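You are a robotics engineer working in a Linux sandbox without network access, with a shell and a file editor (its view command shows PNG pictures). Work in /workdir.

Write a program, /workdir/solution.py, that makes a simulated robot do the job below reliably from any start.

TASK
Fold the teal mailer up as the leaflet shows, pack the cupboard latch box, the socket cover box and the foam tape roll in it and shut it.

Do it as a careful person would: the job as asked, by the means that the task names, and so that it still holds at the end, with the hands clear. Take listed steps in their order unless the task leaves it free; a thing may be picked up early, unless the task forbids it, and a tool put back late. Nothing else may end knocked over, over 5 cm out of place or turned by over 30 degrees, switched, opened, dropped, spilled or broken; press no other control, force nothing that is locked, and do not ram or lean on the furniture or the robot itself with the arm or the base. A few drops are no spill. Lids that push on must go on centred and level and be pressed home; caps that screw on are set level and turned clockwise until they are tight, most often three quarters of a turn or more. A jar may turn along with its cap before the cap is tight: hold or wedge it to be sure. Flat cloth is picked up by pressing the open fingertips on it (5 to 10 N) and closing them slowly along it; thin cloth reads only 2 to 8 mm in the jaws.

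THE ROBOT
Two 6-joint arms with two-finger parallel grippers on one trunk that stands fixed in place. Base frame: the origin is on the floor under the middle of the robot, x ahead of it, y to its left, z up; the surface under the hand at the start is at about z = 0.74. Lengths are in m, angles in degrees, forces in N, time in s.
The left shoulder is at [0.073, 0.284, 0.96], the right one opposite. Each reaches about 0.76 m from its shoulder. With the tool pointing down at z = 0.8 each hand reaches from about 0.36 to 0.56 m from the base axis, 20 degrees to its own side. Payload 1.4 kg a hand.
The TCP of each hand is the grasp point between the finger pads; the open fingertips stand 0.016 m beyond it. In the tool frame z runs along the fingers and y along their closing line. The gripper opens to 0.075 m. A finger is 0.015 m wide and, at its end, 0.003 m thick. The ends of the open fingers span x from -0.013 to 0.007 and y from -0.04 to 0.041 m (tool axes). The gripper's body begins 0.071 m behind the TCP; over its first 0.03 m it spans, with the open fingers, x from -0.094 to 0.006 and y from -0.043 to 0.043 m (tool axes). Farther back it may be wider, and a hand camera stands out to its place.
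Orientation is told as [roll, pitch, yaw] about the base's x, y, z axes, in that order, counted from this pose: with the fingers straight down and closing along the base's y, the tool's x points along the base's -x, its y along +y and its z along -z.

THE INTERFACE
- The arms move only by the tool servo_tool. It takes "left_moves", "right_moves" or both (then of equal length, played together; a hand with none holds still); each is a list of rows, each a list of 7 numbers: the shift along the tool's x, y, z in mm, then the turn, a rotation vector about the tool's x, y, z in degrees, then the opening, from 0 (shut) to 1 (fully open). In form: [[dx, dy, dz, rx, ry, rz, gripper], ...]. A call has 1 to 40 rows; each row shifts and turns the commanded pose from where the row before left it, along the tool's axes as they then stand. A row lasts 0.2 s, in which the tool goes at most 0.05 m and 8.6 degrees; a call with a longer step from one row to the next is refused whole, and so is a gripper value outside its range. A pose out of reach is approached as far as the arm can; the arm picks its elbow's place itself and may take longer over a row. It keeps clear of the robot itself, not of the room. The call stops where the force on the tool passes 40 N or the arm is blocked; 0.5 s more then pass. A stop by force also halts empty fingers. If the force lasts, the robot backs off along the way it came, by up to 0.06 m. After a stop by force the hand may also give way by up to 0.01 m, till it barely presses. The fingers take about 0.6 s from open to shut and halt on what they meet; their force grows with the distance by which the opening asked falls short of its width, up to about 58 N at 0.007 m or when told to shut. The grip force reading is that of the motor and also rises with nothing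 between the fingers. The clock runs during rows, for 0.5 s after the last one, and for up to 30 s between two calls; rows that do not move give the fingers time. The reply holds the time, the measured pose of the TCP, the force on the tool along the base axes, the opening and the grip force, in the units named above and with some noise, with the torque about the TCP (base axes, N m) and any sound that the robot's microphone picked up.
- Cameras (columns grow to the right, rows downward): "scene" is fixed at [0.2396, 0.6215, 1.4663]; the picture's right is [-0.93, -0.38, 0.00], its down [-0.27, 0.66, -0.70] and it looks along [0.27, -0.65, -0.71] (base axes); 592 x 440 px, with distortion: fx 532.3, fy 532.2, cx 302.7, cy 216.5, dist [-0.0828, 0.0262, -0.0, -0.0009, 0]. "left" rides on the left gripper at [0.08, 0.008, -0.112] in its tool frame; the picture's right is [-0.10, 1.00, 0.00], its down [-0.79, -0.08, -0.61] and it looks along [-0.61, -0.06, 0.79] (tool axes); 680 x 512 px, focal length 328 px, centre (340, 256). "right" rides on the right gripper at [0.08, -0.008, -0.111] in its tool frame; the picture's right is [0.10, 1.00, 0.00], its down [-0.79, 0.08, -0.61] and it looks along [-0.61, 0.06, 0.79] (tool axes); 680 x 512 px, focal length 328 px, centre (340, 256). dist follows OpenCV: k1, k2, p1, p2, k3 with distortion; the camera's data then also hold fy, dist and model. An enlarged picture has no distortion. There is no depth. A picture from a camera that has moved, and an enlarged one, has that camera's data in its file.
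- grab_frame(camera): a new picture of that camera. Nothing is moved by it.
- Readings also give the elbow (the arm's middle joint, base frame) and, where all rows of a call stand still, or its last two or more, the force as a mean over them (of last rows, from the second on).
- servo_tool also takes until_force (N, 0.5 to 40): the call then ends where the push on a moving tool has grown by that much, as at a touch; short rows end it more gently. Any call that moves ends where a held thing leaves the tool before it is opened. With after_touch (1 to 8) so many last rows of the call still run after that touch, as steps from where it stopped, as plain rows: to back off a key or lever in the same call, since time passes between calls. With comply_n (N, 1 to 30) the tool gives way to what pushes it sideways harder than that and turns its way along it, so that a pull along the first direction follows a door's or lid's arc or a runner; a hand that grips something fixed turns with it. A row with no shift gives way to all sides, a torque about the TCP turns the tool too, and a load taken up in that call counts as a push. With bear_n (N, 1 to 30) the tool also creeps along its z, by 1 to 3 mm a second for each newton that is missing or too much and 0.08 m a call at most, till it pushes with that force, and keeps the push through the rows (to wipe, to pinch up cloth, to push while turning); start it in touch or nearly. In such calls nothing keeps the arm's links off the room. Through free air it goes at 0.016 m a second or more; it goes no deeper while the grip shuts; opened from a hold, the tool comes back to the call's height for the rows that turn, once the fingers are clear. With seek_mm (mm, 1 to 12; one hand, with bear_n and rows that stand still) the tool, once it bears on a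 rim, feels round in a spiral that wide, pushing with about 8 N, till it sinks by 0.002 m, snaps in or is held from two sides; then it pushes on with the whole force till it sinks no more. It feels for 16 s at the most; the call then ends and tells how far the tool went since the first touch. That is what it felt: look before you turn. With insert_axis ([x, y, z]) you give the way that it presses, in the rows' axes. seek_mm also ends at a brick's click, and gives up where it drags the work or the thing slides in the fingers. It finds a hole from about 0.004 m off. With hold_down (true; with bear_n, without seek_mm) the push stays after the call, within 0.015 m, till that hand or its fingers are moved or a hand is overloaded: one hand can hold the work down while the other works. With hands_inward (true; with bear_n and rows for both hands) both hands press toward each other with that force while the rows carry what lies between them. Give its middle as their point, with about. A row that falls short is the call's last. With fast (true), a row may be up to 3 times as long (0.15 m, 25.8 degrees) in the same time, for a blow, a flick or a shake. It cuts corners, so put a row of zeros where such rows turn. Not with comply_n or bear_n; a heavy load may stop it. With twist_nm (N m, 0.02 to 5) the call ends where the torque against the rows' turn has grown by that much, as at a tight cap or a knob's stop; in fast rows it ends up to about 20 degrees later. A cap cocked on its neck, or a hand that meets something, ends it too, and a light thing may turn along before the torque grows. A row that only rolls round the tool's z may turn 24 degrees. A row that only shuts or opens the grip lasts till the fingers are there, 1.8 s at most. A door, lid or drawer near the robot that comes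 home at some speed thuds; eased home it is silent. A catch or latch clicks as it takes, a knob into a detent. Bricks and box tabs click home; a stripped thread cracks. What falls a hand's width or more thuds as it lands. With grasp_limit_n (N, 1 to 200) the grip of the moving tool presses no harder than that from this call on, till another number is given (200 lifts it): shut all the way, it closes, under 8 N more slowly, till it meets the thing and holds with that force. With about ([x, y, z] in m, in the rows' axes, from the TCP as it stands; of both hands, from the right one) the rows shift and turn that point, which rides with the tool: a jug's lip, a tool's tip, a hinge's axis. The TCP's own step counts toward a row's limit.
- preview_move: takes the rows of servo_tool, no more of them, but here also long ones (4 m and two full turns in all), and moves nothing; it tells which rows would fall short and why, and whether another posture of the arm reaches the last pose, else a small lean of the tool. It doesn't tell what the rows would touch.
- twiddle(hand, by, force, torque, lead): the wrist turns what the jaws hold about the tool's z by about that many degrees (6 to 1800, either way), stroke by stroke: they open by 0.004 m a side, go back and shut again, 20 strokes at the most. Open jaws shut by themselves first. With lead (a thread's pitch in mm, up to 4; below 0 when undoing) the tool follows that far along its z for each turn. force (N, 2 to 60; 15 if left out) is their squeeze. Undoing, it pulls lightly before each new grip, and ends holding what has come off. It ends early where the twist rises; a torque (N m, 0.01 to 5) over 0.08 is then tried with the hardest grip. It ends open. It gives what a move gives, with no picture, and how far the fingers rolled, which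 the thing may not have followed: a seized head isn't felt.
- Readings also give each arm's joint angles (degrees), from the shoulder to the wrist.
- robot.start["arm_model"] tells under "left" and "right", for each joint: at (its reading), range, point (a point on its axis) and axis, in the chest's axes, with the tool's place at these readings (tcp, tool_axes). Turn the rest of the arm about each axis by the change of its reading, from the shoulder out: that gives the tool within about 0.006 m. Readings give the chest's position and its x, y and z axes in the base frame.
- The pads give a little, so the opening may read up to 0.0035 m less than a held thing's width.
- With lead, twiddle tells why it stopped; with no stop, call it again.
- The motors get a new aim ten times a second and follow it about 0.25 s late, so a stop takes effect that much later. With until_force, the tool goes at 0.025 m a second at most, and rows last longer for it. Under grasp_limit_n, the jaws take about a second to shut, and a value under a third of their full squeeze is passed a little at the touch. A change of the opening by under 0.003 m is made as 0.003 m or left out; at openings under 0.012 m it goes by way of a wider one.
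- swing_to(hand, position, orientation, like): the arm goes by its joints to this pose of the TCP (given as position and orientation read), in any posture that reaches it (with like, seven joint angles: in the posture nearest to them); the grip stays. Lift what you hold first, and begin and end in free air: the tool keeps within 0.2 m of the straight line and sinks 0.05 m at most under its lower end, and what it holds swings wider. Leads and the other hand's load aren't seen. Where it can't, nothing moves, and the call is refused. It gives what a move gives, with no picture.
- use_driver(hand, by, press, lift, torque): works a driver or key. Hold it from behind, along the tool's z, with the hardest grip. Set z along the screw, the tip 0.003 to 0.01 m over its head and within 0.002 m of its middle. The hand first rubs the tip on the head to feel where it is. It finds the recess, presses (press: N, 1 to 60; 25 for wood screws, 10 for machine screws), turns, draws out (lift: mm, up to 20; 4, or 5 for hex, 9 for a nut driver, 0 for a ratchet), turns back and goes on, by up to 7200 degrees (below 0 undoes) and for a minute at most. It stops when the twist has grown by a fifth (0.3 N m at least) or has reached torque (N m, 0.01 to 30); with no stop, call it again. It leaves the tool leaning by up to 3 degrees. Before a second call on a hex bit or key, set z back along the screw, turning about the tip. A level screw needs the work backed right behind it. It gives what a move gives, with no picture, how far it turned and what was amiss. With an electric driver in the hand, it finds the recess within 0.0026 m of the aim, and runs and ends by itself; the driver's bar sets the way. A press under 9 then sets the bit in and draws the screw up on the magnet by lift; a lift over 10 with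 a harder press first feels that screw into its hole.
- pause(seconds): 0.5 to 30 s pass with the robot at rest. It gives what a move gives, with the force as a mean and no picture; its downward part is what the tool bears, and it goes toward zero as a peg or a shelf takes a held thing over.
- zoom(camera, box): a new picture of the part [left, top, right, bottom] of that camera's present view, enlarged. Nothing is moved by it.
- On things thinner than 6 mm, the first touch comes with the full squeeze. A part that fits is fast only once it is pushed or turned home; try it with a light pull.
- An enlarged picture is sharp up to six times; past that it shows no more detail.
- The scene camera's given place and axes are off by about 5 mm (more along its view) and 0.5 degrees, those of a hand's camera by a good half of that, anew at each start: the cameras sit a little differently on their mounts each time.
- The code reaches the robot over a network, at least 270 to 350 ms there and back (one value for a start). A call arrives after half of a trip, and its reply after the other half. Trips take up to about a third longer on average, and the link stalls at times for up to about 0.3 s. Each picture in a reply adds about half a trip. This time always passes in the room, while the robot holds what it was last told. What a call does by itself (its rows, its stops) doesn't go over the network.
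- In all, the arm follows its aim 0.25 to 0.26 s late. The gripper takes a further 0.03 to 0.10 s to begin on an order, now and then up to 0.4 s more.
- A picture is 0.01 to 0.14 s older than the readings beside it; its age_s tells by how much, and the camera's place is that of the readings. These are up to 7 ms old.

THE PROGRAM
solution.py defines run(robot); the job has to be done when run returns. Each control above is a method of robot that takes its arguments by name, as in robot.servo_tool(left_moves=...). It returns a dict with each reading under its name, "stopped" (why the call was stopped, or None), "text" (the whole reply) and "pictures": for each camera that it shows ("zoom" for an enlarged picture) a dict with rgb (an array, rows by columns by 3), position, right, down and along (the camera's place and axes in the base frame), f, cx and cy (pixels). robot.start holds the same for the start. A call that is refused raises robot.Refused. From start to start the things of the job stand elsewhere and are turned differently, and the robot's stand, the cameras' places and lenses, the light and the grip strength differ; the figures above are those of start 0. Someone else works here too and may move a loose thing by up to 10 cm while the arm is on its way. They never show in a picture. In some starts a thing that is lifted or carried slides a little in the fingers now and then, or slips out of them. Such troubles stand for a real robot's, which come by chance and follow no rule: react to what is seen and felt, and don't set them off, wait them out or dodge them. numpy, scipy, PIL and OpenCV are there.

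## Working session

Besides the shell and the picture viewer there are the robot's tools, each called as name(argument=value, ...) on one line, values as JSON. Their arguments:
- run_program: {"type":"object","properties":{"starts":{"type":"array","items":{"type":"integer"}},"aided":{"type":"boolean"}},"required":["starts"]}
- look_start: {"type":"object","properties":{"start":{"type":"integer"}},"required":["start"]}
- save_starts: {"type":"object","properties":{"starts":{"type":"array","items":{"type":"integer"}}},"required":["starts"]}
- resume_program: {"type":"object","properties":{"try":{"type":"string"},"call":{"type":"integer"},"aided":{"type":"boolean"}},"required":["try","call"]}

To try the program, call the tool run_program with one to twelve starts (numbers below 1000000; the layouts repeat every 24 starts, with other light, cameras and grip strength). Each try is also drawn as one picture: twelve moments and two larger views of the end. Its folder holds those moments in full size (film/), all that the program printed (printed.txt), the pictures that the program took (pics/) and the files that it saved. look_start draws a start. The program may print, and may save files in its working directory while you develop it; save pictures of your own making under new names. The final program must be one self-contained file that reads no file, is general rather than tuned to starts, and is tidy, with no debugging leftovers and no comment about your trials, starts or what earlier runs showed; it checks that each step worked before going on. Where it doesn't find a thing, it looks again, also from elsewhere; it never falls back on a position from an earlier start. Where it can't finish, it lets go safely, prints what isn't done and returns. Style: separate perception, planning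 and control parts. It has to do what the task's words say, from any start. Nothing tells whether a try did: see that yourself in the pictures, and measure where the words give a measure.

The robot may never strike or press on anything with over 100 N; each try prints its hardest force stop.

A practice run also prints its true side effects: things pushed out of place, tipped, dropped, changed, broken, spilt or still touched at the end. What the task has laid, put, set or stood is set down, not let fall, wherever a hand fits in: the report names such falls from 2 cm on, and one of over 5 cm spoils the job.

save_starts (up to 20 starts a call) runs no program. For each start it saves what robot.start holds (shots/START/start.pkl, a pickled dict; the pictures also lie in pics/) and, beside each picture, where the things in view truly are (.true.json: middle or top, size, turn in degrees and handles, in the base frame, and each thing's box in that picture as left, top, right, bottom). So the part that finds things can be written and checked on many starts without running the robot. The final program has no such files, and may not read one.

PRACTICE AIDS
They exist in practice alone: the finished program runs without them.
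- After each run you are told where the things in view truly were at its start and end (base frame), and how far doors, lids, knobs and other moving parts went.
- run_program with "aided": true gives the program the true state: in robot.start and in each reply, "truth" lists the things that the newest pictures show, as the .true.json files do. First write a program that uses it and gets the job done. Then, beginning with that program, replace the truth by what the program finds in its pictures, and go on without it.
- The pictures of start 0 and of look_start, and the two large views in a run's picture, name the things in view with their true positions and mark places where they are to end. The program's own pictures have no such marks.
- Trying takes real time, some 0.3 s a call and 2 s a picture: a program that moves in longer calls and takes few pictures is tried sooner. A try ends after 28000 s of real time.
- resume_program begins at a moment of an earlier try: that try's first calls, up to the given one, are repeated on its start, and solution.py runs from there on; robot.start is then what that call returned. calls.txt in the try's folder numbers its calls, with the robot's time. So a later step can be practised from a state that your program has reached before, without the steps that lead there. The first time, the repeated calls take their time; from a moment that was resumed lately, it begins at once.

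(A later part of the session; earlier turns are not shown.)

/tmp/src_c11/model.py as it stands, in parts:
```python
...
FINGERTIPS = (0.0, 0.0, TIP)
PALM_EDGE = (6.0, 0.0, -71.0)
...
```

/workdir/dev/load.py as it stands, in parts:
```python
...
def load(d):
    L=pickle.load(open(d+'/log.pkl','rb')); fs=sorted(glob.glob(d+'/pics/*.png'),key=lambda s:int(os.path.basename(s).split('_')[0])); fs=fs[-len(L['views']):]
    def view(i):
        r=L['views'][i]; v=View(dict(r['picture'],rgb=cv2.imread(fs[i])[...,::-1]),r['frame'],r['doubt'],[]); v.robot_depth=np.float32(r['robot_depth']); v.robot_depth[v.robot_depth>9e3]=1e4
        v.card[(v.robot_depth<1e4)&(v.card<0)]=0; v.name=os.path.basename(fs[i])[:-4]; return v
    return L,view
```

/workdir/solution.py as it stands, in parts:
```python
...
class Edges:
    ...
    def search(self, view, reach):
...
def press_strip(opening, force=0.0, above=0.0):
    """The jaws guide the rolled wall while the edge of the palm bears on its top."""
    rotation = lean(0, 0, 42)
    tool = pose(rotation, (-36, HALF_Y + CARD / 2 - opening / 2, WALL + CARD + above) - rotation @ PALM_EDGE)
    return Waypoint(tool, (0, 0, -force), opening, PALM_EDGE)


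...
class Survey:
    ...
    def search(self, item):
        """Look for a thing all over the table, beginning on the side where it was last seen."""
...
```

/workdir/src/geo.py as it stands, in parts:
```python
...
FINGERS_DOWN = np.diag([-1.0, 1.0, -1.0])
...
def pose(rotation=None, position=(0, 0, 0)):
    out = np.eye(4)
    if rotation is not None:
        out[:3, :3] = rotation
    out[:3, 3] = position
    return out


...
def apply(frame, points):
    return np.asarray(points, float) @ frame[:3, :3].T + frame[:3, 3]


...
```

```bash
cd /workdir && sed -n '/== 9/,$p' runs/069_start11/log.txt | cut -c1-200 | head -110
```

```text
799 == 9 roll the left side wall
811 look#37 n469 l2 0.2s [410.   2.   0.] back=80
822 look#38 n479 l2 0.2s [409.   1.   0.] front=85
825   lag 481 r at [  8. -39.   2.] short by [9. 1. 4.]
828 look#39 n484 l1 0.1s [407.   2.  -0.] 
842 look#40 n492 l2 0.4s [409.   1.   0.] LO=0 LI=12
855 look#41 n504 l2 0.2s [410.   2.   1.] back=80
867   ~ 511 stopped in row 1 (right hand): the force on the tool passed its limit at 40 N (the readings are from after the stop); the commanded pose is now the measured one
867 TROUBLE 511 stopped in row 1 (right hand): the force on the tool passed its limit at 40 N
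871   grip left 2.5
881 look#42 n520 l2 0.2s [410.  -1.   0.] LO=38 ERR LT=-5
886   anchor 523 l True [4.9 0.5] -> [2.3 0.2] False
898   peek v117 n527 w=9.0/7 P=0 tip=[23. 90. 23.] LO=89.9 LT=67.9 LI=112.0 LFE=89.5 LBE=89.9 front=84.9 back=79.9
903   peek v118 n531 w=12.3/12 P=0 tip=[22. 87. 22.] LO=90.0 LT=66.2 LI=110.4 LFE=89.6 LBE=90.3 front=84.9 back=80.4
908   lag 535 l at [27. 89. 15.] short by [10. -5.  4.]
908   peek v119 n535 w=12.0/12 P=26 tip=[17. 94. 12.] LO=90.2 LT=69.1 LI=108.1 LFE=89.8 LBE=90.9 front=84.9 back=80.9
912   lag 539 l at [27. 93. 15.] short by [ 9. -2.  3.]
912   peek v120 n539 w=8.5/3 P=26 tip=[18. 95. 12.] LO=90.1 LT=69.6 LI=110.4 LFE=89.7 LBE=89.7 front=84.9 back=81.4
916   lag 543 l at [27. 89. 15.] short by [ 9. -5.  3.]
916   peek v121 n543 w=11.5/12 P=26 tip=[17. 94. 12.] LO=89.8 LT=69.5 LI=109.3 LFE=89.5 LBE=89.5 front=84.9 back=81.5
920   peek v122 n547 w=11.8/12 P=0 tip=[24. 88. 22.] LO=89.9 LT=69.2 LI=109.6 LFE=89.6 LBE=89.7 front=84.9 back=81.6
924   peek v123 n551 w=8.5/3 P=0 tip=[24. 90. 22.] LO=90.0 LT=69.0 LI=111.0 LFE=89.6 LBE=89.6 front=84.9 back=81.6
928   peek v124 n555 w=8.5/3 P=18 tip=[23. 91. 19.] LO=90.0 LT=69.1 LI=111.0 LFE=89.5 LBE=89.5 front=84.8 back=81.6
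933   lag 559 l at [27. 89. 15.] short by [ 9. -6.  4.]
933   peek v125 n559 w=11.8/12 P=28 tip=[18. 95. 11.] LO=89.9 LT=69.4 LI=109.5 LFE=89.5 LBE=89.6 front=84.8 back=81.6
936   lag 563 l at [27. 93. 15.] short by [ 9. -2.  4.]
936   peek v126 n563 w=8.5/3 P=28 tip=[18. 95. 12.] LO=90.2 LT=71.2 LI=108.9 LFE=89.8 LBE=89.8 front=84.8 back=81.7
940   lag 567 l at [27. 88. 15.] short by [ 9. -5.  4.]
940   peek v127 n567 w=13.8/14 P=28 tip=[17. 93. 12.] LO=89.9 LT=69.5 LI=109.3 LFE=89.5 LBE=89.5 front=84.8 back=81.7
944   peek v128 n570 w=13.8/14 P=0 tip=[25. 87. 23.] LO=89.9 LT=69.3 LI=109.4 LFE=89.5 LBE=89.6 front=84.8 back=81.6
947   peek v129 n574 w=13.8/12 P=0 tip=[25. 87. 23.] LO=89.9 LT=69.3 LI=109.4 LFE=89.5 LBE=89.6 front=84.8 back=81.6
952   lag 578 l at [27. 89. 15.] short by [ 8. -4.  3.]
952   peek v130 n578 w=13.8/12 P=26 tip=[19. 93. 12.] LO=89.9 LT=69.5 LI=109.2 LFE=89.5 LBE=89.5 front=84.8 back=81.6
956   peek v131 n582 w=8.5/3 P=26 tip=[20. 95. 13.] LO=90.3 LT=71.1 LI=109.0 LFE=89.9 LBE=89.9 front=84.8 back=81.7
959   peek v132 n586 w=11.8/12 P=26 tip=[20. 93. 13.] LO=89.9 LT=69.5 LI=109.3 LFE=89.5 LBE=89.5 front=84.8 back=81.7
964   peek v133 n590 w=11.8/12 P=0 tip=[26. 87. 23.] LO=89.9 LT=69.3 LI=109.4 LFE=89.5 LBE=89.5 front=84.8 back=81.6
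968   peek v134 n594 w=8.5/3 P=0 tip=[26. 89. 23.] LO=90.0 LT=69.1 LI=110.9 LFE=89.5 LBE=89.5 front=84.7 back=81.6
972   peek v135 n598 w=8.5/3 P=18 tip=[25. 91. 20.] LO=90.0 LT=69.1 LI=110.9 LFE=89.5 LBE=89.5 front=84.7 back=81.6
977   lag 602 l at [27. 89. 15.] short by [ 7. -5.  4.]
977   peek v136 n602 w=11.8/12 P=28 tip=[19. 94. 12.] LO=89.8 LT=69.7 LI=108.5 LFE=89.5 LBE=89.6 front=84.7 back=81.6
980   peek v137 n606 w=8.5/3 P=28 tip=[20. 95. 12.] LO=90.2 LT=70.3 LI=109.8 LFE=89.8 LBE=89.8 front=84.7 back=81.7
984   lag 610 l at [27. 88. 15.] short by [ 7. -4.  4.]
984   peek v138 n610 w=13.5/14 P=28 tip=[19. 92. 12.] LO=89.8 LT=69.5 LI=109.2 LFE=89.5 LBE=89.5 front=84.7 back=81.7
988   peek v139 n613 w=13.5/14 P=0 tip=[27. 86. 23.] LO=90.0 LT=69.2 LI=109.6 LFE=89.6 LBE=89.8 front=84.7 back=81.6
991   peek v140 n617 w=13.5/12 P=0 tip=[27. 86. 23.] LO=90.0 LT=69.2 LI=109.5 LFE=89.6 LBE=89.8 front=84.7 back=81.6
996   peek v141 n621 w=13.8/12 P=26 tip=[20. 91. 13.] LO=89.9 LT=69.5 LI=109.2 LFE=89.5 LBE=89.5 front=84.7 back=81.6
1000   peek v142 n625 w=8.5/3 P=26 tip=[21. 94. 14.] LO=90.0 LT=70.0 LI=110.0 LFE=89.6 LBE=89.6 front=84.7 back=81.6
1004   peek v143 n629 w=11.5/12 P=26 tip=[21. 92. 13.] LO=89.8 LT=69.5 LI=109.3 LFE=89.5 LBE=89.5 front=84.7 back=81.7
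1008   peek v144 n633 w=11.8/12 P=0 tip=[28. 87. 23.] LO=89.9 LT=68.4 LI=109.2 LFE=89.7 LBE=89.7 front=84.7 back=81.5
1012   lag 637 l at [27. 93. 15.] short by [-1.  5. -8.]
1012   peek v145 n637 w=8.5/3 P=0 tip=[28. 88. 23.] LO=90.0 LT=68.7 LI=111.3 LFE=89.5 LBE=89.5 front=84.6 back=81.5
1016   peek v146 n641 w=8.5/3 P=18 tip=[27. 90. 20.] LO=90.0 LT=68.7 LI=111.4 LFE=89.5 LBE=89.5 front=84.6 back=81.5
1020   peek v147 n645 w=12.0/12 P=28 tip=[21. 92. 13.] LO=89.8 LT=69.7 LI=107.6 LFE=89.5 LBE=89.6 front=84.6 back=81.5
1024   peek v148 n649 w=8.5/3 P=28 tip=[22. 94. 13.] LO=90.1 LT=70.5 LI=109.5 LFE=89.7 LBE=89.7 front=84.6 back=81.7
1027   peek v149 n653 w=13.8/14 P=28 tip=[21. 92. 12.] LO=89.9 LT=69.5 LI=109.4 LFE=89.5 LBE=89.5 front=84.6 back=81.7
1031   peek v150 n656 w=13.8/14 P=0 tip=[28. 86. 23.] LO=89.9 LT=69.3 LI=109.5 LFE=89.5 LBE=89.5 front=84.6 back=81.6
1036 look#43 n662 l2 0.8s [411.  -4.  -1.] LO=51 LT=39 LI=67 ERR RBE=4 LI=-4 LFE=11 LBE=16
1053   lag 668 l at [27. 91. 27.] short by [-19.  25. -42.]
1053   peek v153 n668 w=23.2/7 P=0 tip=[46. 66. 69.] LO=92.3 LT=1.5 LI=117.6 LFE=113.4 LBE=114.1 front=83.7 back=84.2
1056   lag 672 l at [27. 81. 23.] short by [-22.  18. -42.]
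1056   peek v154 n672 w=29.0/27 P=0 tip=[49. 63. 65.] LO=91.6 LT=14.8 LI=111.7 LFE=104.0 LBE=107.5 front=83.4 back=84.5
1062   lag 676 l at [27. 92. 47.] short by [ 3. 13.  7.]
1062   peek v155 n676 w=10.0/6 P=0 tip=[24. 79. 40.] LO=90.3 LT=60.0 LI=119.6 LFE=89.9 LBE=89.9 front=83.4 back=82.0
1067   lag 680 l at [27. 89. 15.] short by [ -3.  11. -16.]
1067   peek v156 n680 w=11.0/12 P=0 tip=[30. 78. 31.] LO=90.3 LT=60.1 LI=119.3 LFE=89.9 LBE=90.0 front=83.4 back=82.0
1072   peek v157 n684 w=11.0/12 P=26 tip=[23. 83. 11.] LO=90.3 LT=61.2 LI=118.5 LFE=89.9 LBE=89.9 front=83.3 back=82.0
1075   lag 688 l at [27. 93. 15.] short by [4. 9. 4.]
1075   peek v158 n688 w=9.0/3 P=26 tip=[23. 84. 11.] LO=90.3 LT=61.6 LI=118.2 LFE=89.9 LBE=89.9 front=83.3 back=82.0
1079   peek v159 n692 w=12.5/12 P=26 tip=[22. 84. 11.] LO=90.3 LT=59.4 LI=119.3 LFE=90.0 LBE=89.9 front=82.9 back=82.0
1084   lag 696 l at [27. 89. 15.] short by [-1. 11. -2.]
1084   peek v160 n696 w=12.3/12 P=0 tip=[27. 78. 17.] LO=90.3 LT=59.9 LI=119.1 LFE=90.0 LBE=89.9 front=82.9 back=81.9
1088   lag 700 l at [27. 93. 15.] short by [-1. 15. -2.]
1088   peek v161 n700 w=8.8/3 P=0 tip=[27. 79. 18.] LO=90.3 LT=60.7 LI=119.0 LFE=89.9 LBE=89.9 front=82.9 back=81.9
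1092   lag 704 l at [27. 93. 15.] short by [ 2. 12.  1.]
1092   peek v162 n704 w=8.8/3 P=18 tip=[25. 82. 14.] LO=90.3 LT=60.8 LI=118.9 LFE=89.9 LBE=89.9 front=82.9 back=81.9
1096   lag 708 l at [27. 89. 15.] short by [7. 3. 7.]
1096   peek v163 n708 w=12.7/12 P=28 tip=[20. 85.  9.] LO=90.3 LT=60.9 LI=118.8 LFE=89.9 LBE=89.9 front=82.3 back=81.9
1100   lag 712 l at [27. 93. 15.] short by [6. 8. 5.]
1100   peek v164 n712 w=9.0/3 P=28 tip=[20. 85. 10.] LO=90.3 LT=61.3 LI=118.4 LFE=89.9 LBE=89.9 front=82.3 back=81.8
1104   lag 716 l at [27. 88. 15.] short by [7. 4. 6.]
1104   peek v165 n716 w=14.0/14 P=28 tip=[20. 84.  9.] LO=90.3 LT=57.4 LI=119.6 LFE=89.9 LBE=89.9 front=82.0 back=81.7
1108   lag 719 l at [27. 88. 15.] short by [ 1.  9. -1.]
1108   peek v166 n719 w=14.3/14 P=0 tip=[25. 78. 17.] LO=90.3 LT=58.1 LI=119.6 LFE=89.9 LBE=89.9 front=82.0 back=81.7
1111   peek v167 n723 w=18.2/18 P=0 tip=[24. 79. 21.] LO=90.2 LT=56.7 LI=118.9 LFE=89.8 LBE=89.8 front=82.0 back=81.6
1116   lag 727 l at [27. 92. 47.] short by [17.  9. 20.]
1116   peek v168 n727 w=9.0/6 P=0 tip=[ 9. 83. 27.] LO=90.3 LT=60.4 LI=119.3 LFE=89.9 LBE=89.9 front=82.0 back=81.7
1121   lag 731 l at [27. 89. 15.] short by [-2.  8. -9.]
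1121   peek v169 n731 w=12.3/12 P=0 tip=[28. 81. 25.] LO=90.3 LT=57.1 LI=119.2 LFE=89.9 LBE=89.9 front=82.0 back=81.6
1126   peek v170 n735 w=12.3/12 P=26 tip=[23. 87. 14.] LO=89.8 LT=69.7 LI=107.7 LFE=89.5 LBE=89.5 front=82.0 back=81.5
1130   peek v171 n739 w=8.8/3 P=26 tip=[23. 87. 16.] LO=89.9 LT=70.9 LI=109.2 LFE=89.5 LBE=89.5 front=82.0 back=81.7
1134   peek v172 n743 w=11.5/12 P=26 tip=[22. 86. 14.] LO=89.8 LT=69.4 LI=109.4 LFE=89.5 LBE=89.5 front=82.0 back=81.7
1139   lag 747 l at [27. 89. 15.] short by [-2.  8. -9.]
1139   peek v173 n747 w=11.8/12 P=0 tip=[29. 81. 24.] LO=89.9 LT=69.3 LI=109.6 LFE=89.5 LBE=89.5 front=82.0 back=81.7
1142   lag 751 l at [27. 93. 15.] short by [-3. 11. -9.]
1142   peek v174 n751 w=8.8/3 P=0 tip=[29. 82. 24.] LO=90.0 LT=68.4 LI=111.7 LFE=89.5 LBE=89.5 front=82.0 back=81.7
1147   lag 755 l at [27. 93. 15.] short by [-1.  9. -5.]
1147   peek v175 n755 w=8.5/3 P=18 tip=[28. 84. 21.] LO=90.0 LT=68.3 LI=111.7 LFE=89.5 LBE=89.5 front=82.0 back=81.6
1151   peek v176 n759 w=12.0/12 P=28 tip=[22. 87. 13.] LO=89.9 LT=69.5 LI=107.9 LFE=89.5 LBE=89.7 front=82.0 back=81.6
1154   peek v177 n763 w=8.8/3 P=28 tip=[23. 88. 14.] LO=89.9 LT=71.2 LI=108.9 LFE=89.5 LBE=89.5 front=82.0 back=81.7
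1158   peek v178 n767 w=13.5/14 P=28 tip=[22. 86. 13.] LO=89.8 LT=69.5 LI=109.2 LFE=89.5 LBE=89.5 front=82.0 back=81.7
1162   lag 770 l at [27. 88. 15.] short by [-3.  8. -9.]
1162   peek v179 n770 w=13.8/14 P=0 tip=[30. 80. 24.] LO=89.9 LT=69.3 LI=109.4 LFE=89.5 LBE=89.5 front=82.0 back=81.7
1165   lag 774 l at [27. 89. 15.] short by [-3.  9. -9.]
1165   peek v180 n774 w=13.8/12 P=0 tip=[30. 80. 24.] LO=89.9 LT=69.3 LI=109.4 LFE=89.5 LBE=89.5 front=82.0 back=81.7
1170   peek v181 n778 w=13.5/12 P=26 tip=[23. 86. 14.] LO=89.8 LT=69.5 LI=109.1 LFE=89.5 LBE=89.5 front=82.0 back=81.7
1174   peek v182 n782 w=8.8/3 P=26 tip=[25. 87. 16.] LO=90.0 LT=71.3 LI=108.8 LFE=89.5 LBE=89.5 front=82.0 back=81.7
1178   peek v183 n786 w=11.5/12 P=26 tip=[24. 86. 14.] LO=89.8 LT=81.7 LI=98.0 LFE=90.2 LBE=90.2 front=82.6 back=82.4
1182   lag 790 l at [27. 89. 15.] short by [-3.  8. -7.]
1182   peek v184 n790 w=11.8/12 P=0 tip=[30. 81. 22.] LO=90.3 LT=85.8 LI=94.3 LFE=90.1 LBE=90.2 front=88.0 back=87.9
1186   lag 794 l at [27. 93. 15.] short by [-3. 11. -7.]
```

```bash
cd /workdir && python3 - <<'E'
import glob,re,hashlib
seen={}
for d in sorted(glob.glob('runs/*/solution.py')):
    s=open(d).read()
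    m=re.search(r'    def seat\(.*?(?=\n    def |\nclass |\Z)',s,re.S)
    if m:
        t=m.group(0)
        seen.setdefault(t,[]).append(d.split('/')[1])
for t,v in seen.items(): print(v[0],v[-1],len(v)); print(t)
E
ls dev/*.py | tr '\n' ' '; ls runs | sed 's/_.*//' | uniq -c | tail -30 | tr '\n' ' '
```

```text
067_start0 067_start9 12
    def seat(self):
        """The jaws squeeze and give way under the palm's pressure until the tabs find their slots."""
        for opening, force in ((12, 0), (11, 26), (3, 26), (12, 26), (12, 0), (3, 0), (3, 18), (12, 28), (7, 28), (14, 28)):
            if not self.locked():
                self.rig.grip(self.hand, opening)
                self.bench.play({self.hand: [press_strip(opening, force)]}, step=6, rest=2)
        self.bench.play({self.hand: [press_strip(self.rig[self.hand].opening)]})

068_start0 069_start8 22
    def seat(self):
        """The jaws squeeze and give way under the palm's pressure until the tabs find their slots."""
        for opening, force in ((12, 0), (12, 26), (3, 26), (12, 26), (12, 0), (3, 0), (3, 18), (12, 28), (3, 28), (14, 28)):
            if not self.locked():
                self.rig.grip(self.hand, opening)
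                self.bench.play({self.hand: [press_strip(opening, force)]}, step=6, rest=2)
        self.bench.play({self.hand: [press_strip(self.rig[self.hand].opening)]})

dev/build.py dev/c.py dev/cal.py dev/calfit.py dev/common.py dev/dbg.py dev/e1.py dev/e2.py dev/e3.py dev/exp1.py dev/exp2.py dev/exp3.py dev/exp4.py dev/harness.py dev/lib0.py dev/lib1.py dev/load.py dev/m.py dev/mkcal.py dev/mock.py dev/model0.py dev/ortho.py dev/p.py dev/parts.py dev/pnp.py dev/pushsim.py dev/reach.py dev/reach2.py dev/strb.py dev/survey.py dev/survey2.py dev/t.py dev/t2.py dev/t3.py dev/t4.py dev/t5.py dev/t6.py dev/t7.py dev/t8.py dev/t9.py dev/v.py dev/wrap.py       1 040       1 041       1 042       1 043       1 044       1 045       1 046       1 047       1 048       1 049       1 050       1 051       1 052       2 053       1 054      10 055       4 056       1 057       1 058       4 059       1 060       1 061       1 062       1 063       1 064       1 065       8 066      12 067      10 068      12 069 
```

```bash
cd /workdir && python3 - <<'E'
import glob,re
seen={}
for d in sorted(glob.glob('runs/*/solution.py')):
    if int(d.split('/')[1][:3])<40 or int(d.split('/')[1][:3])>66: continue
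    s=open(d).read()
    L=s.split('\n')
    idx=[i for i,l in enumerate(L) if 'press_strip(' in l and 'def ' not in l]
    t='\n'.join(L[j] for j in sorted({j for i in idx for j in (i-2,i-1,i)}))
    seen.setdefault(t,[]).append(d.split('/')[1])
for t,v in seen.items(): print('#####',v[0],v[-1],len(v)); print(t[:900])
E
```

```text
##### 040_start10 061_start9 38

##### 062_start0 063_start0 2
        """Bear on the rolled wall, and vary the jaws' opening until both tabs have clicked."""
        rig = self.rig
        self.bench.play({hand: [press_strip(9.5, above=10), press_strip(9.5)]}, step=5)
        for opening, force in ((9.5, 18), (6, 26), (11, 26)):
            if not locked():
                self.bench.play({hand: [press_strip(opening, force)]}, rest=4)
        self.bench.play({hand: [press_strip(rig[hand].opening)]})
##### 064_start0 064_start0 1
        """Bear on the rolled wall, and vary the jaws' opening until both tabs have clicked."""
        rig = self.rig
        self.bench.play({hand: [press_strip(9.5)]}, step=5)
        for opening, force in ((9.5, 18), (6, 26), (11, 26)):
            if not locked():
                self.bench.play({hand: [press_strip(opening, force)]}, rest=4)
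        self.bench.play({hand: [press_strip(rig[hand].opening)]})
##### 065_start9 066_start9 9
        bench.expect({self.outer: (30, 88, 100), self.top: (10, 85, 110), self.inner: (20, 95, 110)})
        bench.play({hand: way_in}, step=14)
        bench.play({hand: roll_strip(0 if rolled < 55 else min(rolled - 20, 90)) + [press_strip(7.5)]}, step=7, rest=3)
        for opening, force in ((11, 26), (7, 26), (11, 30), (14, 30)):
            if not self.locked():
                bench.play({hand: [press_strip(opening, force)]}, rest=4)
        bench.play({hand: [press_strip(self.rig[hand].opening)]})
```

```bash
cd /workdir && cat dev/c.py; sed -n 1,175p src/model.py
```

```text
"""python3 dev/c.py RUN a b : calls with forces and command-read gaps"""
import sys; exec(open('/workdir/dev/load.py').read())
L=pickle.load(open(glob.glob(f'/workdir/runs/{sys.argv[1]}')[0]+'/log.pkl','rb'))
for n,c in L['calls'].items():
    if int(sys.argv[2])<=n<=int(sys.argv[3]):
        r=c['reply']; a=c['args']; s=f"{n} t{r['time']:.0f} "+' '.join(f"{k[0]}{len(v)}" if k.endswith('moves') else f'{k}={v}' for k,v in a.items())
        for h in HANDS:
            m=c['arms'][h]; R=pose(Rotation.from_euler('xyz',r[h+'_orientation'],degrees=True).as_matrix()@FINGERS_DOWN,1000*np.array(r[h+'_position'])+m['shift'])
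            s+=f" | {h[0]} F{np.array(r[h+'_wrist_force']).round()}={np.linalg.norm(r[h+'_wrist_force']):.0f} P{np.linalg.norm(m['push']):.0f} d{(m['command'][:3,3]-R[:3,3]).round()} {gap(m['command'],R)[1]:.0f}° w{1000*r[h+'_width']:.0f}"
        print(s.replace('.',' ').replace('   ',' ').replace('  ',' '),*(['TEXT',r['text']] if len(sys.argv)>4 else []))

# ======================================================================= the mailer
# Its frame: origin on the table under the middle of the base, X toward the lid, Y to the left.

CARD = 3.0
HALF_X = 54.0       # hinges of the front and back walls
HALF_Y = 93.3       # hinges of the outer side walls
WALL = 73.0         # height of the walls
LID = 104.6
LID_END = 298.0     # free edge of the tuck flap on the flat blank
STRIP_END = 244.0   # free edge of an inner wall on the flat blank
SIDES = {"left": 1, "right": -1}


def mirrored(half):
    return half + [(x, -y) for x, y in half[::-1]]


def cut_panels():
    """name: (parent, a point on the hinge, direction away from it, outline) on the flat blank."""
    notch = [(-126.5 + 11 * np.sin(a), 11 * np.cos(a)) for a in np.radians([60, 30, 0])]
    panels = {
        "base": (None, (0, 0), (1, 0), mirrored([(-54, 90.3), (-53, 93.3), (53, 93.3), (54, 90.3)])),
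        "front": ("base", (-54, 0), (-1, 0), [(-115.5, 0)] + mirrored(notch + [(-126.5, 90.3), (-54, 90.3)])),
        "back": ("base", (54, 0), (1, 0), mirrored([(54, 90.3), (127, 90.3)])),
        "lid": ("back", (127, 0), (1, 0), mirrored([(127, 82.2), (231.6, 82.2)])),
        "flap": ("lid", (231.6, 0), (1, 0),
                 mirrored([(231.6, 77.5), (276, 77.5), (284.4, 75.8), (291.5, 71), (296.3, 64), (298, 55.5)])),
    }
    ear = [(57.3, 90), (57.3, 136.8), (61.3, 140.8), (109.3, 140.8), (123.3, 116.5), (124.7, 90)]
    wing = [(129.3, 82.2), (132.7, 97), (140.7, 113.8), (155, 129.5), (174, 145.8), (202.7, 145.8), (224.7, 82.2)]
    for side, sign in SIDES.items():
        for name, parent, hinge, outline in (
            ("front ear", "front", 90, [(-x, y) for x, y in ear]),
            ("back ear", "back", 90, ear),
            ("outer", "base", 93.3, [(-54, 93.3), (-55.5, 97), (-55.5, 166.3), (55.5, 166.3), (55.5, 97), (54, 93.3)]),
            ("top", f"{side} outer", 166.3, [(-51.3, 166.3), (-51.3, 173.2), (51.3, 173.2), (51.3, 166.3)]),
            ("inner", f"{side} top", 173.2, [(-51.3, 173.2), (-48.3, 243.8), (48.3, 243.8), (51.3, 173.2)]),
            ("wing", "lid", 82.2, wing),
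        ):
            panels[f"{side} {name}"] = (parent, (0, sign * hinge), (0, sign), [(x, sign * y) for x, y in outline])
    return panels


PANELS = cut_panels()
PANEL = {name: index for index, name in enumerate(PANELS)}
PARENTS = [PANEL.get(panel[0]) for panel in PANELS.values()]
HINGE_POINTS = np.array([(*panel[1], CARD / 2) for panel in PANELS.values()])
HINGE_AXES = np.array([(panel[2][1], -panel[2][0], 0.0) for panel in PANELS.values()])
BOUNDS = np.array([[(*np.min(panel[3], 0), 0), (*np.max(panel[3], 0), CARD)] for panel in PANELS.values()])


def carrying_hinges():
    """For each panel, the panels whose hinges carry it."""
    carried = np.eye(len(PANELS), dtype=bool)
    for index, parent in enumerate(PARENTS[1:], 1):
        carried[index] |= carried[parent]
    return carried


def panel_chart():
    """Picture of the flat blank at 1 mm a pixel, holding each panel's index and -1 beside it."""
    chart = np.full((900, 900), -1, np.int16)
    for index, panel in enumerate(PANELS.values()):
        cv2.fillPoly(chart, [np.int32(np.round(8 * (np.array(panel[3]) + 450)))], index, shift=3)
    return chart


HINGES = generators(HINGE_POINTS, HINGE_AXES)
CARRIED_BY = carrying_hinges()
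CHART = panel_chart()


def chart_at(chart, x, y):
    return chart[np.clip(y + 450.5, 0, 899).astype(int), np.clip(x + 450.5, 0, 899).astype(int)]


class Mailer:
    """Where the mailer stands ("x", "y", "yaw") and how far each panel is folded up from its parent."""

    KEYS = {key: index for index, key in enumerate(["x", "y", "yaw", *list(PANELS)[1:]])}

    def __init__(self, values):
        self.values = np.pad(np.array(values, float), (0, len(self.KEYS) - len(values)))
        self.place = on_table(*self.values[:3])
        self.local = turned(HINGES, np.r_[0, self.values[3:]])
        for index, parent in enumerate(PARENTS[1:], 1):
            self.local[index] = self.local[parent] @ self.local[index]
        self.frames = self.place @ self.local

    def __getitem__(self, key):
        return self.values[self.KEYS[key]]

    def but(self, changes):
        values = self.values.copy()
        for key, value in changes.items():
            values[self.KEYS[key]] = value
        return Mailer(values)

    def at(self, place):
        return self.but({"x": place[0, 3], "y": place[1, 3], "yaw": heading(place)})

    def in_panels(self, points):
        """Points of the base frame as seen from each panel, in the coordinates of the flat blank."""
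        return (points - self.frames[:, None, :3, 3]) @ self.frames[:, :3, :3]

    def distance(self, points):
        local = self.in_panels(points)
        outside = np.maximum(np.maximum(BOUNDS[:, :1] - local, local - BOUNDS[:, 1:]), 0)
        return np.sqrt((outside ** 2).sum(-1).min())


# ======================================================================= the robot's body

OPEN = 75.0         # full opening of a gripper
TIP = 16.0          # the fingertips stand this far beyond the TCP
FINGERTIPS = (0.0, 0.0, TIP)
PALM_EDGE = (6.0, 0.0, -71.0)


def lattice(*ranges):
    return np.stack(np.meshgrid(*(np.linspace(*spread) for spread in ranges), indexing="ij"), -1).reshape(-1, len(ranges))


FINGER = np.array([(x, y, TIP - depth) for depth in (0, 6, 14, 24, 36, 48, 61, 74, 87)
                   for x in np.linspace(6, -7 - depth, 2 + depth // 16) for y in (0, min(28, 3 + 0.38 * depth))])
GRIPPER = [lattice((-94, 6, 6), (-45, 45, 6), (-71, -101, 2)), lattice((-76, -12, 4), (-32, 32, 4), (-115, -190, 4))]
HAND_CAMERA = [lattice((65, 100, 2), (-24, 24, 3), (-100, -140, 3)), lattice((0, 60, 4), (-12, 12, 2), (-118, -130, 2))]
AROUND_LINK = 36 * np.array([unit(corner) for corner in lattice((-1, 1, 3), (-1, 1, 3), (-1, 1, 3)) if np.abs(corner).sum() % 2])
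SEEN_BY_OWN_CAMERA = (0, 1, 2, 6, 7)  # of the hand's and the links' parts


def hand_parts(tool, width):
    """Convex parts of a hand as clouds of points: two each for the fingers, the gripper and the camera."""
    fingers = [(FINGER + (0, width / 2, 0)) * (1, sign, 1) for sign in (1, -1)]
    return [apply(tool, part) for part in fingers + GRIPPER + HAND_CAMERA]


def link_parts(joints):
    """The same for the upper arm, the forearm and the wrist, from points on the joints' axes."""
    return [(np.linspace(joints[a], joints[b], count)[:, None] + AROUND_LINK).reshape(-1, 3)
            for a, b, count in ((1, 2, 4), (2, 3, 6), (3, 4, 3), (4, 5, 2))]


# ======================================================================= the things to pack


class Item:
    """A thing to pack: its size, with the long side along its own x, and where it was last seen."""

    def __init__(self, name, colour, size, hole=0.0):
        self.name, self.colour, self.size, self.round = name, colour, np.array(size, float), hole > 0
        angles = np.radians(np.arange(0, 361, 15))
        unit_rim = np.c_[np.cos(angles), np.sin(angles)] if self.round else np.array([(1, 1), (-1, 1), (-1, -1), (1, -1)])
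        rim = unit_rim * self.size[:2] / 2
        self.top = np.vstack([rim, unit_rim * hole / 2]) if self.round else rim
        self.hull = np.vstack([np.c_[rim, np.full(len(rim), z)] for z in (0, self.size[2])])
        self.place = None

    def distance(self, points):
        local = apply(inverse(self.place), points) - (0, 0, self.size[2] / 2)
        return np.linalg.norm(np.maximum(0, np.abs(local) - self.size / 2), axis=1).min()


def packing_list():
    return [Item("cupboard latch box", "orange", (105, 48, 18)), Item("socket cover box", "blue", (85, 52, 17)),
            Item("foam tape roll", "red", (52, 52, 16), hole=32)]
```

```bash
cd /workdir && cat dev/load.py; cat > dev/palm.py <<'E'
"""python3 dev/palm.py RUN hand a b : palm edge in the mailer's frame"""
import sys; exec(open('/workdir/dev/load.py').read())
d=glob.glob(f'/workdir/runs/{sys.argv[1]}')[0]; L=pickle.load(open(d+'/log.pkl','rb')); h=sys.argv[2]
pk={int(m[1]):m[2] for m in re.finditer(r'peek v\d+ n(\d+) .*?\] (.*)',open(d+'/log.txt').read())}
for n,c in L['calls'].items():
    if int(sys.argv[3])<=n<=int(sys.argv[4]):
        r=c['reply']; m=c['arms'][h]; R=pose(Rotation.from_euler('xyz',r[h+'_orientation'],degrees=True).as_matrix()@FINGERS_DOWN,1000*np.array(r[h+'_position'])+m['shift'])
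        print(n,'palm',apply(R,PALM_EDGE).round(1),'tip',apply(R,FINGERTIPS).round(1),'F',r[h+'_wrist_force'],'w',round(1000*r[h+'_width'],1),'g',r[h+'_grip_force'],pk.get(n,'')[:30],'click' if 'click' in r['text'] else '')
E
sed -i 's/^import sys; exec/import sys,re; exec/' dev/palm.py; python3 dev/palm.py 069_start23 left 500 566; python3 dev/palm.py 069_start8 right 558 580
```

```text
import pickle,glob,sys,os,time
exec(''.join(open(f'/workdir/src/{n}.py').read() for n in ('geo','model','see','plan','moves','push','ctl') if os.path.exists(f'/workdir/src/{n}.py')))
np.set_printoptions(linewidth=200,suppress=True,precision=1)
def load(d):
    L=pickle.load(open(d+'/log.pkl','rb')); fs=sorted(glob.glob(d+'/pics/*.png'),key=lambda s:int(os.path.basename(s).split('_')[0])); fs=fs[-len(L['views']):]
    def view(i):
        r=L['views'][i]; v=View(dict(r['picture'],rgb=cv2.imread(fs[i])[...,::-1]),r['frame'],r['doubt'],[]); v.robot_depth=np.float32(r['robot_depth']); v.robot_depth[v.robot_depth>9e3]=1e4
        v.card[(v.robot_depth<1e4)&(v.card<0)]=0; v.name=os.path.basename(fs[i])[:-4]; return v
    return L,view
500 palm [377.7 177.8 872.6] tip [404.5 118.4 814.6] F [0.7, 2.1, 2.5] w 60.0 g 0.1  
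502 palm [368.   91.8 827.3] tip [429.9  93.  765.9] F [0.4, 0.4, -1.6] w 8.9 g 34.9 LO=90.0 LT=68.7 LI=111.3 LFE=8 
504 palm [368.1  91.9 827.1] tip [430.   93.  765.7] F [0.1, -0.8, -2.2] w 11.8 g 0.1  
506 palm [368.9  90.4 823.6] tip [431.1  91.6 762.5] F [-3.1, 1.5, 4.9] w 11.8 g 1.1 LO=89.8 LT=69.4 LI=108.0 LFE=8 
508 palm [368.9  90.4 823.6] tip [431.1  91.6 762.5] F [-3.9, 2.0, 4.9] w 11.8 g 1.2  
510 palm [363.4  93.6 816.1] tip [424.   95.7 753.4] F [-2.0, 0.9, 27.1] w 11.8 g 1.9 LO=90.0 LT=69.5 LI=108.0 LFE=8 
512 palm [363.1  93.5 816. ] tip [423.7  95.7 753.3] F [-2.5, 2.3, 28.1] w 9.8 g 33.1  
514 palm [363.3  95.2 816.2] tip [424.   97.  753.7] F [-0.3, -0.4, 26.5] w 8.9 g 28.0 LO=90.0 LT=70.0 LI=110.0 LFE=8 
516 palm [363.8  94.2 816.1] tip [424.4  96.  753.5] F [-0.8, -0.5, 26.7] w 11.8 g 0.0  
518 palm [364.   93.1 816.4] tip [424.8  94.8 753.9] F [-2.8, 2.4, 27.3] w 11.8 g 0.2 LO=89.9 LT=69.5 LI=109.4 LFE=8 
520 palm [364.   93.1 816.4] tip [424.8  94.8 753.9] F [-1.9, 2.1, 28.1] w 11.8 g 0.1  
522 palm [370.1  90.2 823.3] tip [432.9  92.  762.8] F [-4.8, 2.9, 5.0] w 11.8 g 0.6 LO=90.2 LT=68.8 LI=110.0 LFE=8 
524 palm [370.   90.6 823.3] tip [432.9  92.8 762.9] F [-1.6, 1.1, 4.7] w 8.6 g 27.1  
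526 palm [370.2  91.6 823.2] tip [433.2  93.4 763. ] F [-0.5, -2.6, 5.2] w 8.6 g 27.4 LO=89.9 LT=69.7 LI=110.3 LFE=8 
528 palm [370.2  91.6 823.2] tip [433.2  93.4 763. ] F [-0.4, -1.2, 5.2] w 8.6 g 27.7  
530 palm [368.3  91.9 821.5] tip [430.8  93.4 760.7] F [-1.9, -1.7, 21.8] w 8.6 g 27.3 LO=89.9 LT=69.8 LI=110.2 LFE=8 
532 palm [368.2  91.1 821.7] tip [430.8  92.5 761. ] F [-1.6, -1.2, 22.3] w 11.5 g 0.1  
534 palm [363.9  93.6 815.8] tip [425.   95.9 753.6] F [-2.9, 1.7, 28.1] w 11.8 g 0.1 LO=89.8 LT=69.5 LI=109.2 LFE=8 
536 palm [363.8  94.2 815.5] tip [424.9  96.6 753.3] F [-2.1, 0.5, 28.0] w 8.9 g 28.8  
538 palm [363.9  94.4 815.4] tip [425.   97.1 753.2] F [-0.7, -1.3, 26.7] w 8.6 g 28.3 LO=90.1 LT=72.1 LI=108.1 LFE=8 
540 palm [364.   93.1 814.9] tip [425.1  95.3 752.7] F [-0.6, -2.6, 24.7] w 13.4 g 0.1  
542 palm [363.8  92.1 814.3] tip [424.4  94.5 751.7] F [-2.1, 0.9, 25.9] w 13.9 g 0.1 LO=89.7 LT=84.5 LI=95.8 LFE=89 
545 palm [370.3  88.6 821.8] tip [433.2  90.4 761.4] F [-4.5, 3.8, 0.5] w 13.9 g 0.2 LO=89.9 LT=87.8 LI=92.1 LFE=89 
547 palm [370.4  89.3 821.6] tip [433.3  91.6 761.2] F [-0.5, 0.9, 3.1] w 11.0 g 1.0  
549 palm [370.4  89.4 821.7] tip [433.3  91.7 761.3] F [0.2, -0.3, 3.7] w 10.8 g 1.1 LO=90.3 LT=87.7 LI=92.1 LFE=90 
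551 palm [370.4  89.4 821.7] tip [433.3  91.7 761.3] F [-0.4, -0.6, 3.4] w 10.8 g 0.1  
553 palm [364.7  92.5 815.2] tip [425.9  95.5 753.2] F [-0.3, -0.1, 26.2] w 10.8 g 0.2 LO=90.2 LT=90.1 LI=90.2 LFE=90 
555 palm [365.   93.2 815.4] tip [426.1  96.  753.2] F [-2.7, -0.1, 25.9] w 8.9 g 28.3  
557 palm [365.4  93.8 816.2] tip [426.8  96.2 754.3] F [-1.4, -1.6, 26.1] w 8.9 g 27.7 LO=89.9 LT=90.4 LI=90.1 LFE=89 
559 palm [365.7  93.3 816. ] tip [426.9  95.5 754. ] F [-1.7, -1.6, 25.1] w 11.5 g 0.0  
561 palm [365.6  92.6 815.8] tip [427.   94.8 753.9] F [-2.9, 0.9, 24.8] w 11.8 g 0.1 LO=89.6 LT=90.3 LI=89.1 LFE=89 
563 palm [365.6  92.6 815.8] tip [427.   94.8 753.9] F [-2.5, 2.0, 24.7] w 12.0 g 0.1  
565 palm [370.9  89.7 821.2] tip [433.8  91.9 760.8] F [-2.7, 2.1, 2.8] w 12.0 g 0.1 LO=89.8 LT=90.3 LI=89.1 LFE=89 
558 palm [ 379.2 -175.6  877.9] tip [ 405.5 -113.6  822.5] F [2.7, -1.2, -0.7] w 59.9 g 0.0  
560 palm [369.9 -83.4 829.7] tip [431.5 -80.3 768.1] F [-4.6, -3.8, -0.2] w 9.0 g 19.2 RO=90.0 RT=69.2 RI=110.8 RFE=8 
562 palm [370.7 -83.6 829.8] tip [432.4 -79.9 768.3] F [-0.3, -0.7, -0.2] w 12.1 g 1.5  
564 palm [371.6 -81.9 826.6] tip [433.8 -78.7 765.6] F [-5.0, -3.3, 9.2] w 12.2 g 1.8 RO=90.0 RT=69.2 RI=107.8 RFE=8 
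566 palm [371.6 -81.9 826.6] tip [433.8 -78.7 765.6] F [-4.2, -4.3, 8.2] w 12.2 g 2.0  
568 palm [366.2 -84.9 817.9] tip [426.4 -82.8 754.8] F [-3.5, -1.5, 27.8] w 12.2 g 1.9 RO=90.3 RT=69.0 RI=108.0 RFE=9 
570 palm [366.4 -86.1 817.6] tip [426.7 -83.9 754.7] F [-1.7, -1.5, 28.0] w 8.6 g 33.3  
572 palm [366.6 -86.7 817.5] tip [426.9 -84.3 754.6] F [-0.6, 1.4, 26.9] w 8.6 g 33.9 RO=89.8 RT=75.7 RI=104.5 RFE=8 
574 palm [366.7 -86.1 816.9] tip [427.1 -83.3 754.1] F [-1.0, 2.4, 26.3] w 11.5 g 0.2  click
576 palm [366.3 -84.8 816.4] tip [426.7 -82.6 753.6] F [-1.8, -1.3, 26.8] w 11.8 g 0.1  
578 palm [372.8 -81.8 824.8] tip [435.1 -79.3 763.9] F [-0.1, 3.0, 2.6] w 11.8 g 0.8  
579 palm [373.  -80.6 824.8] tip [435.7 -78.  764.1] F [-1.7, -1.1, 4.5] w 39.8 g 0.0  
```

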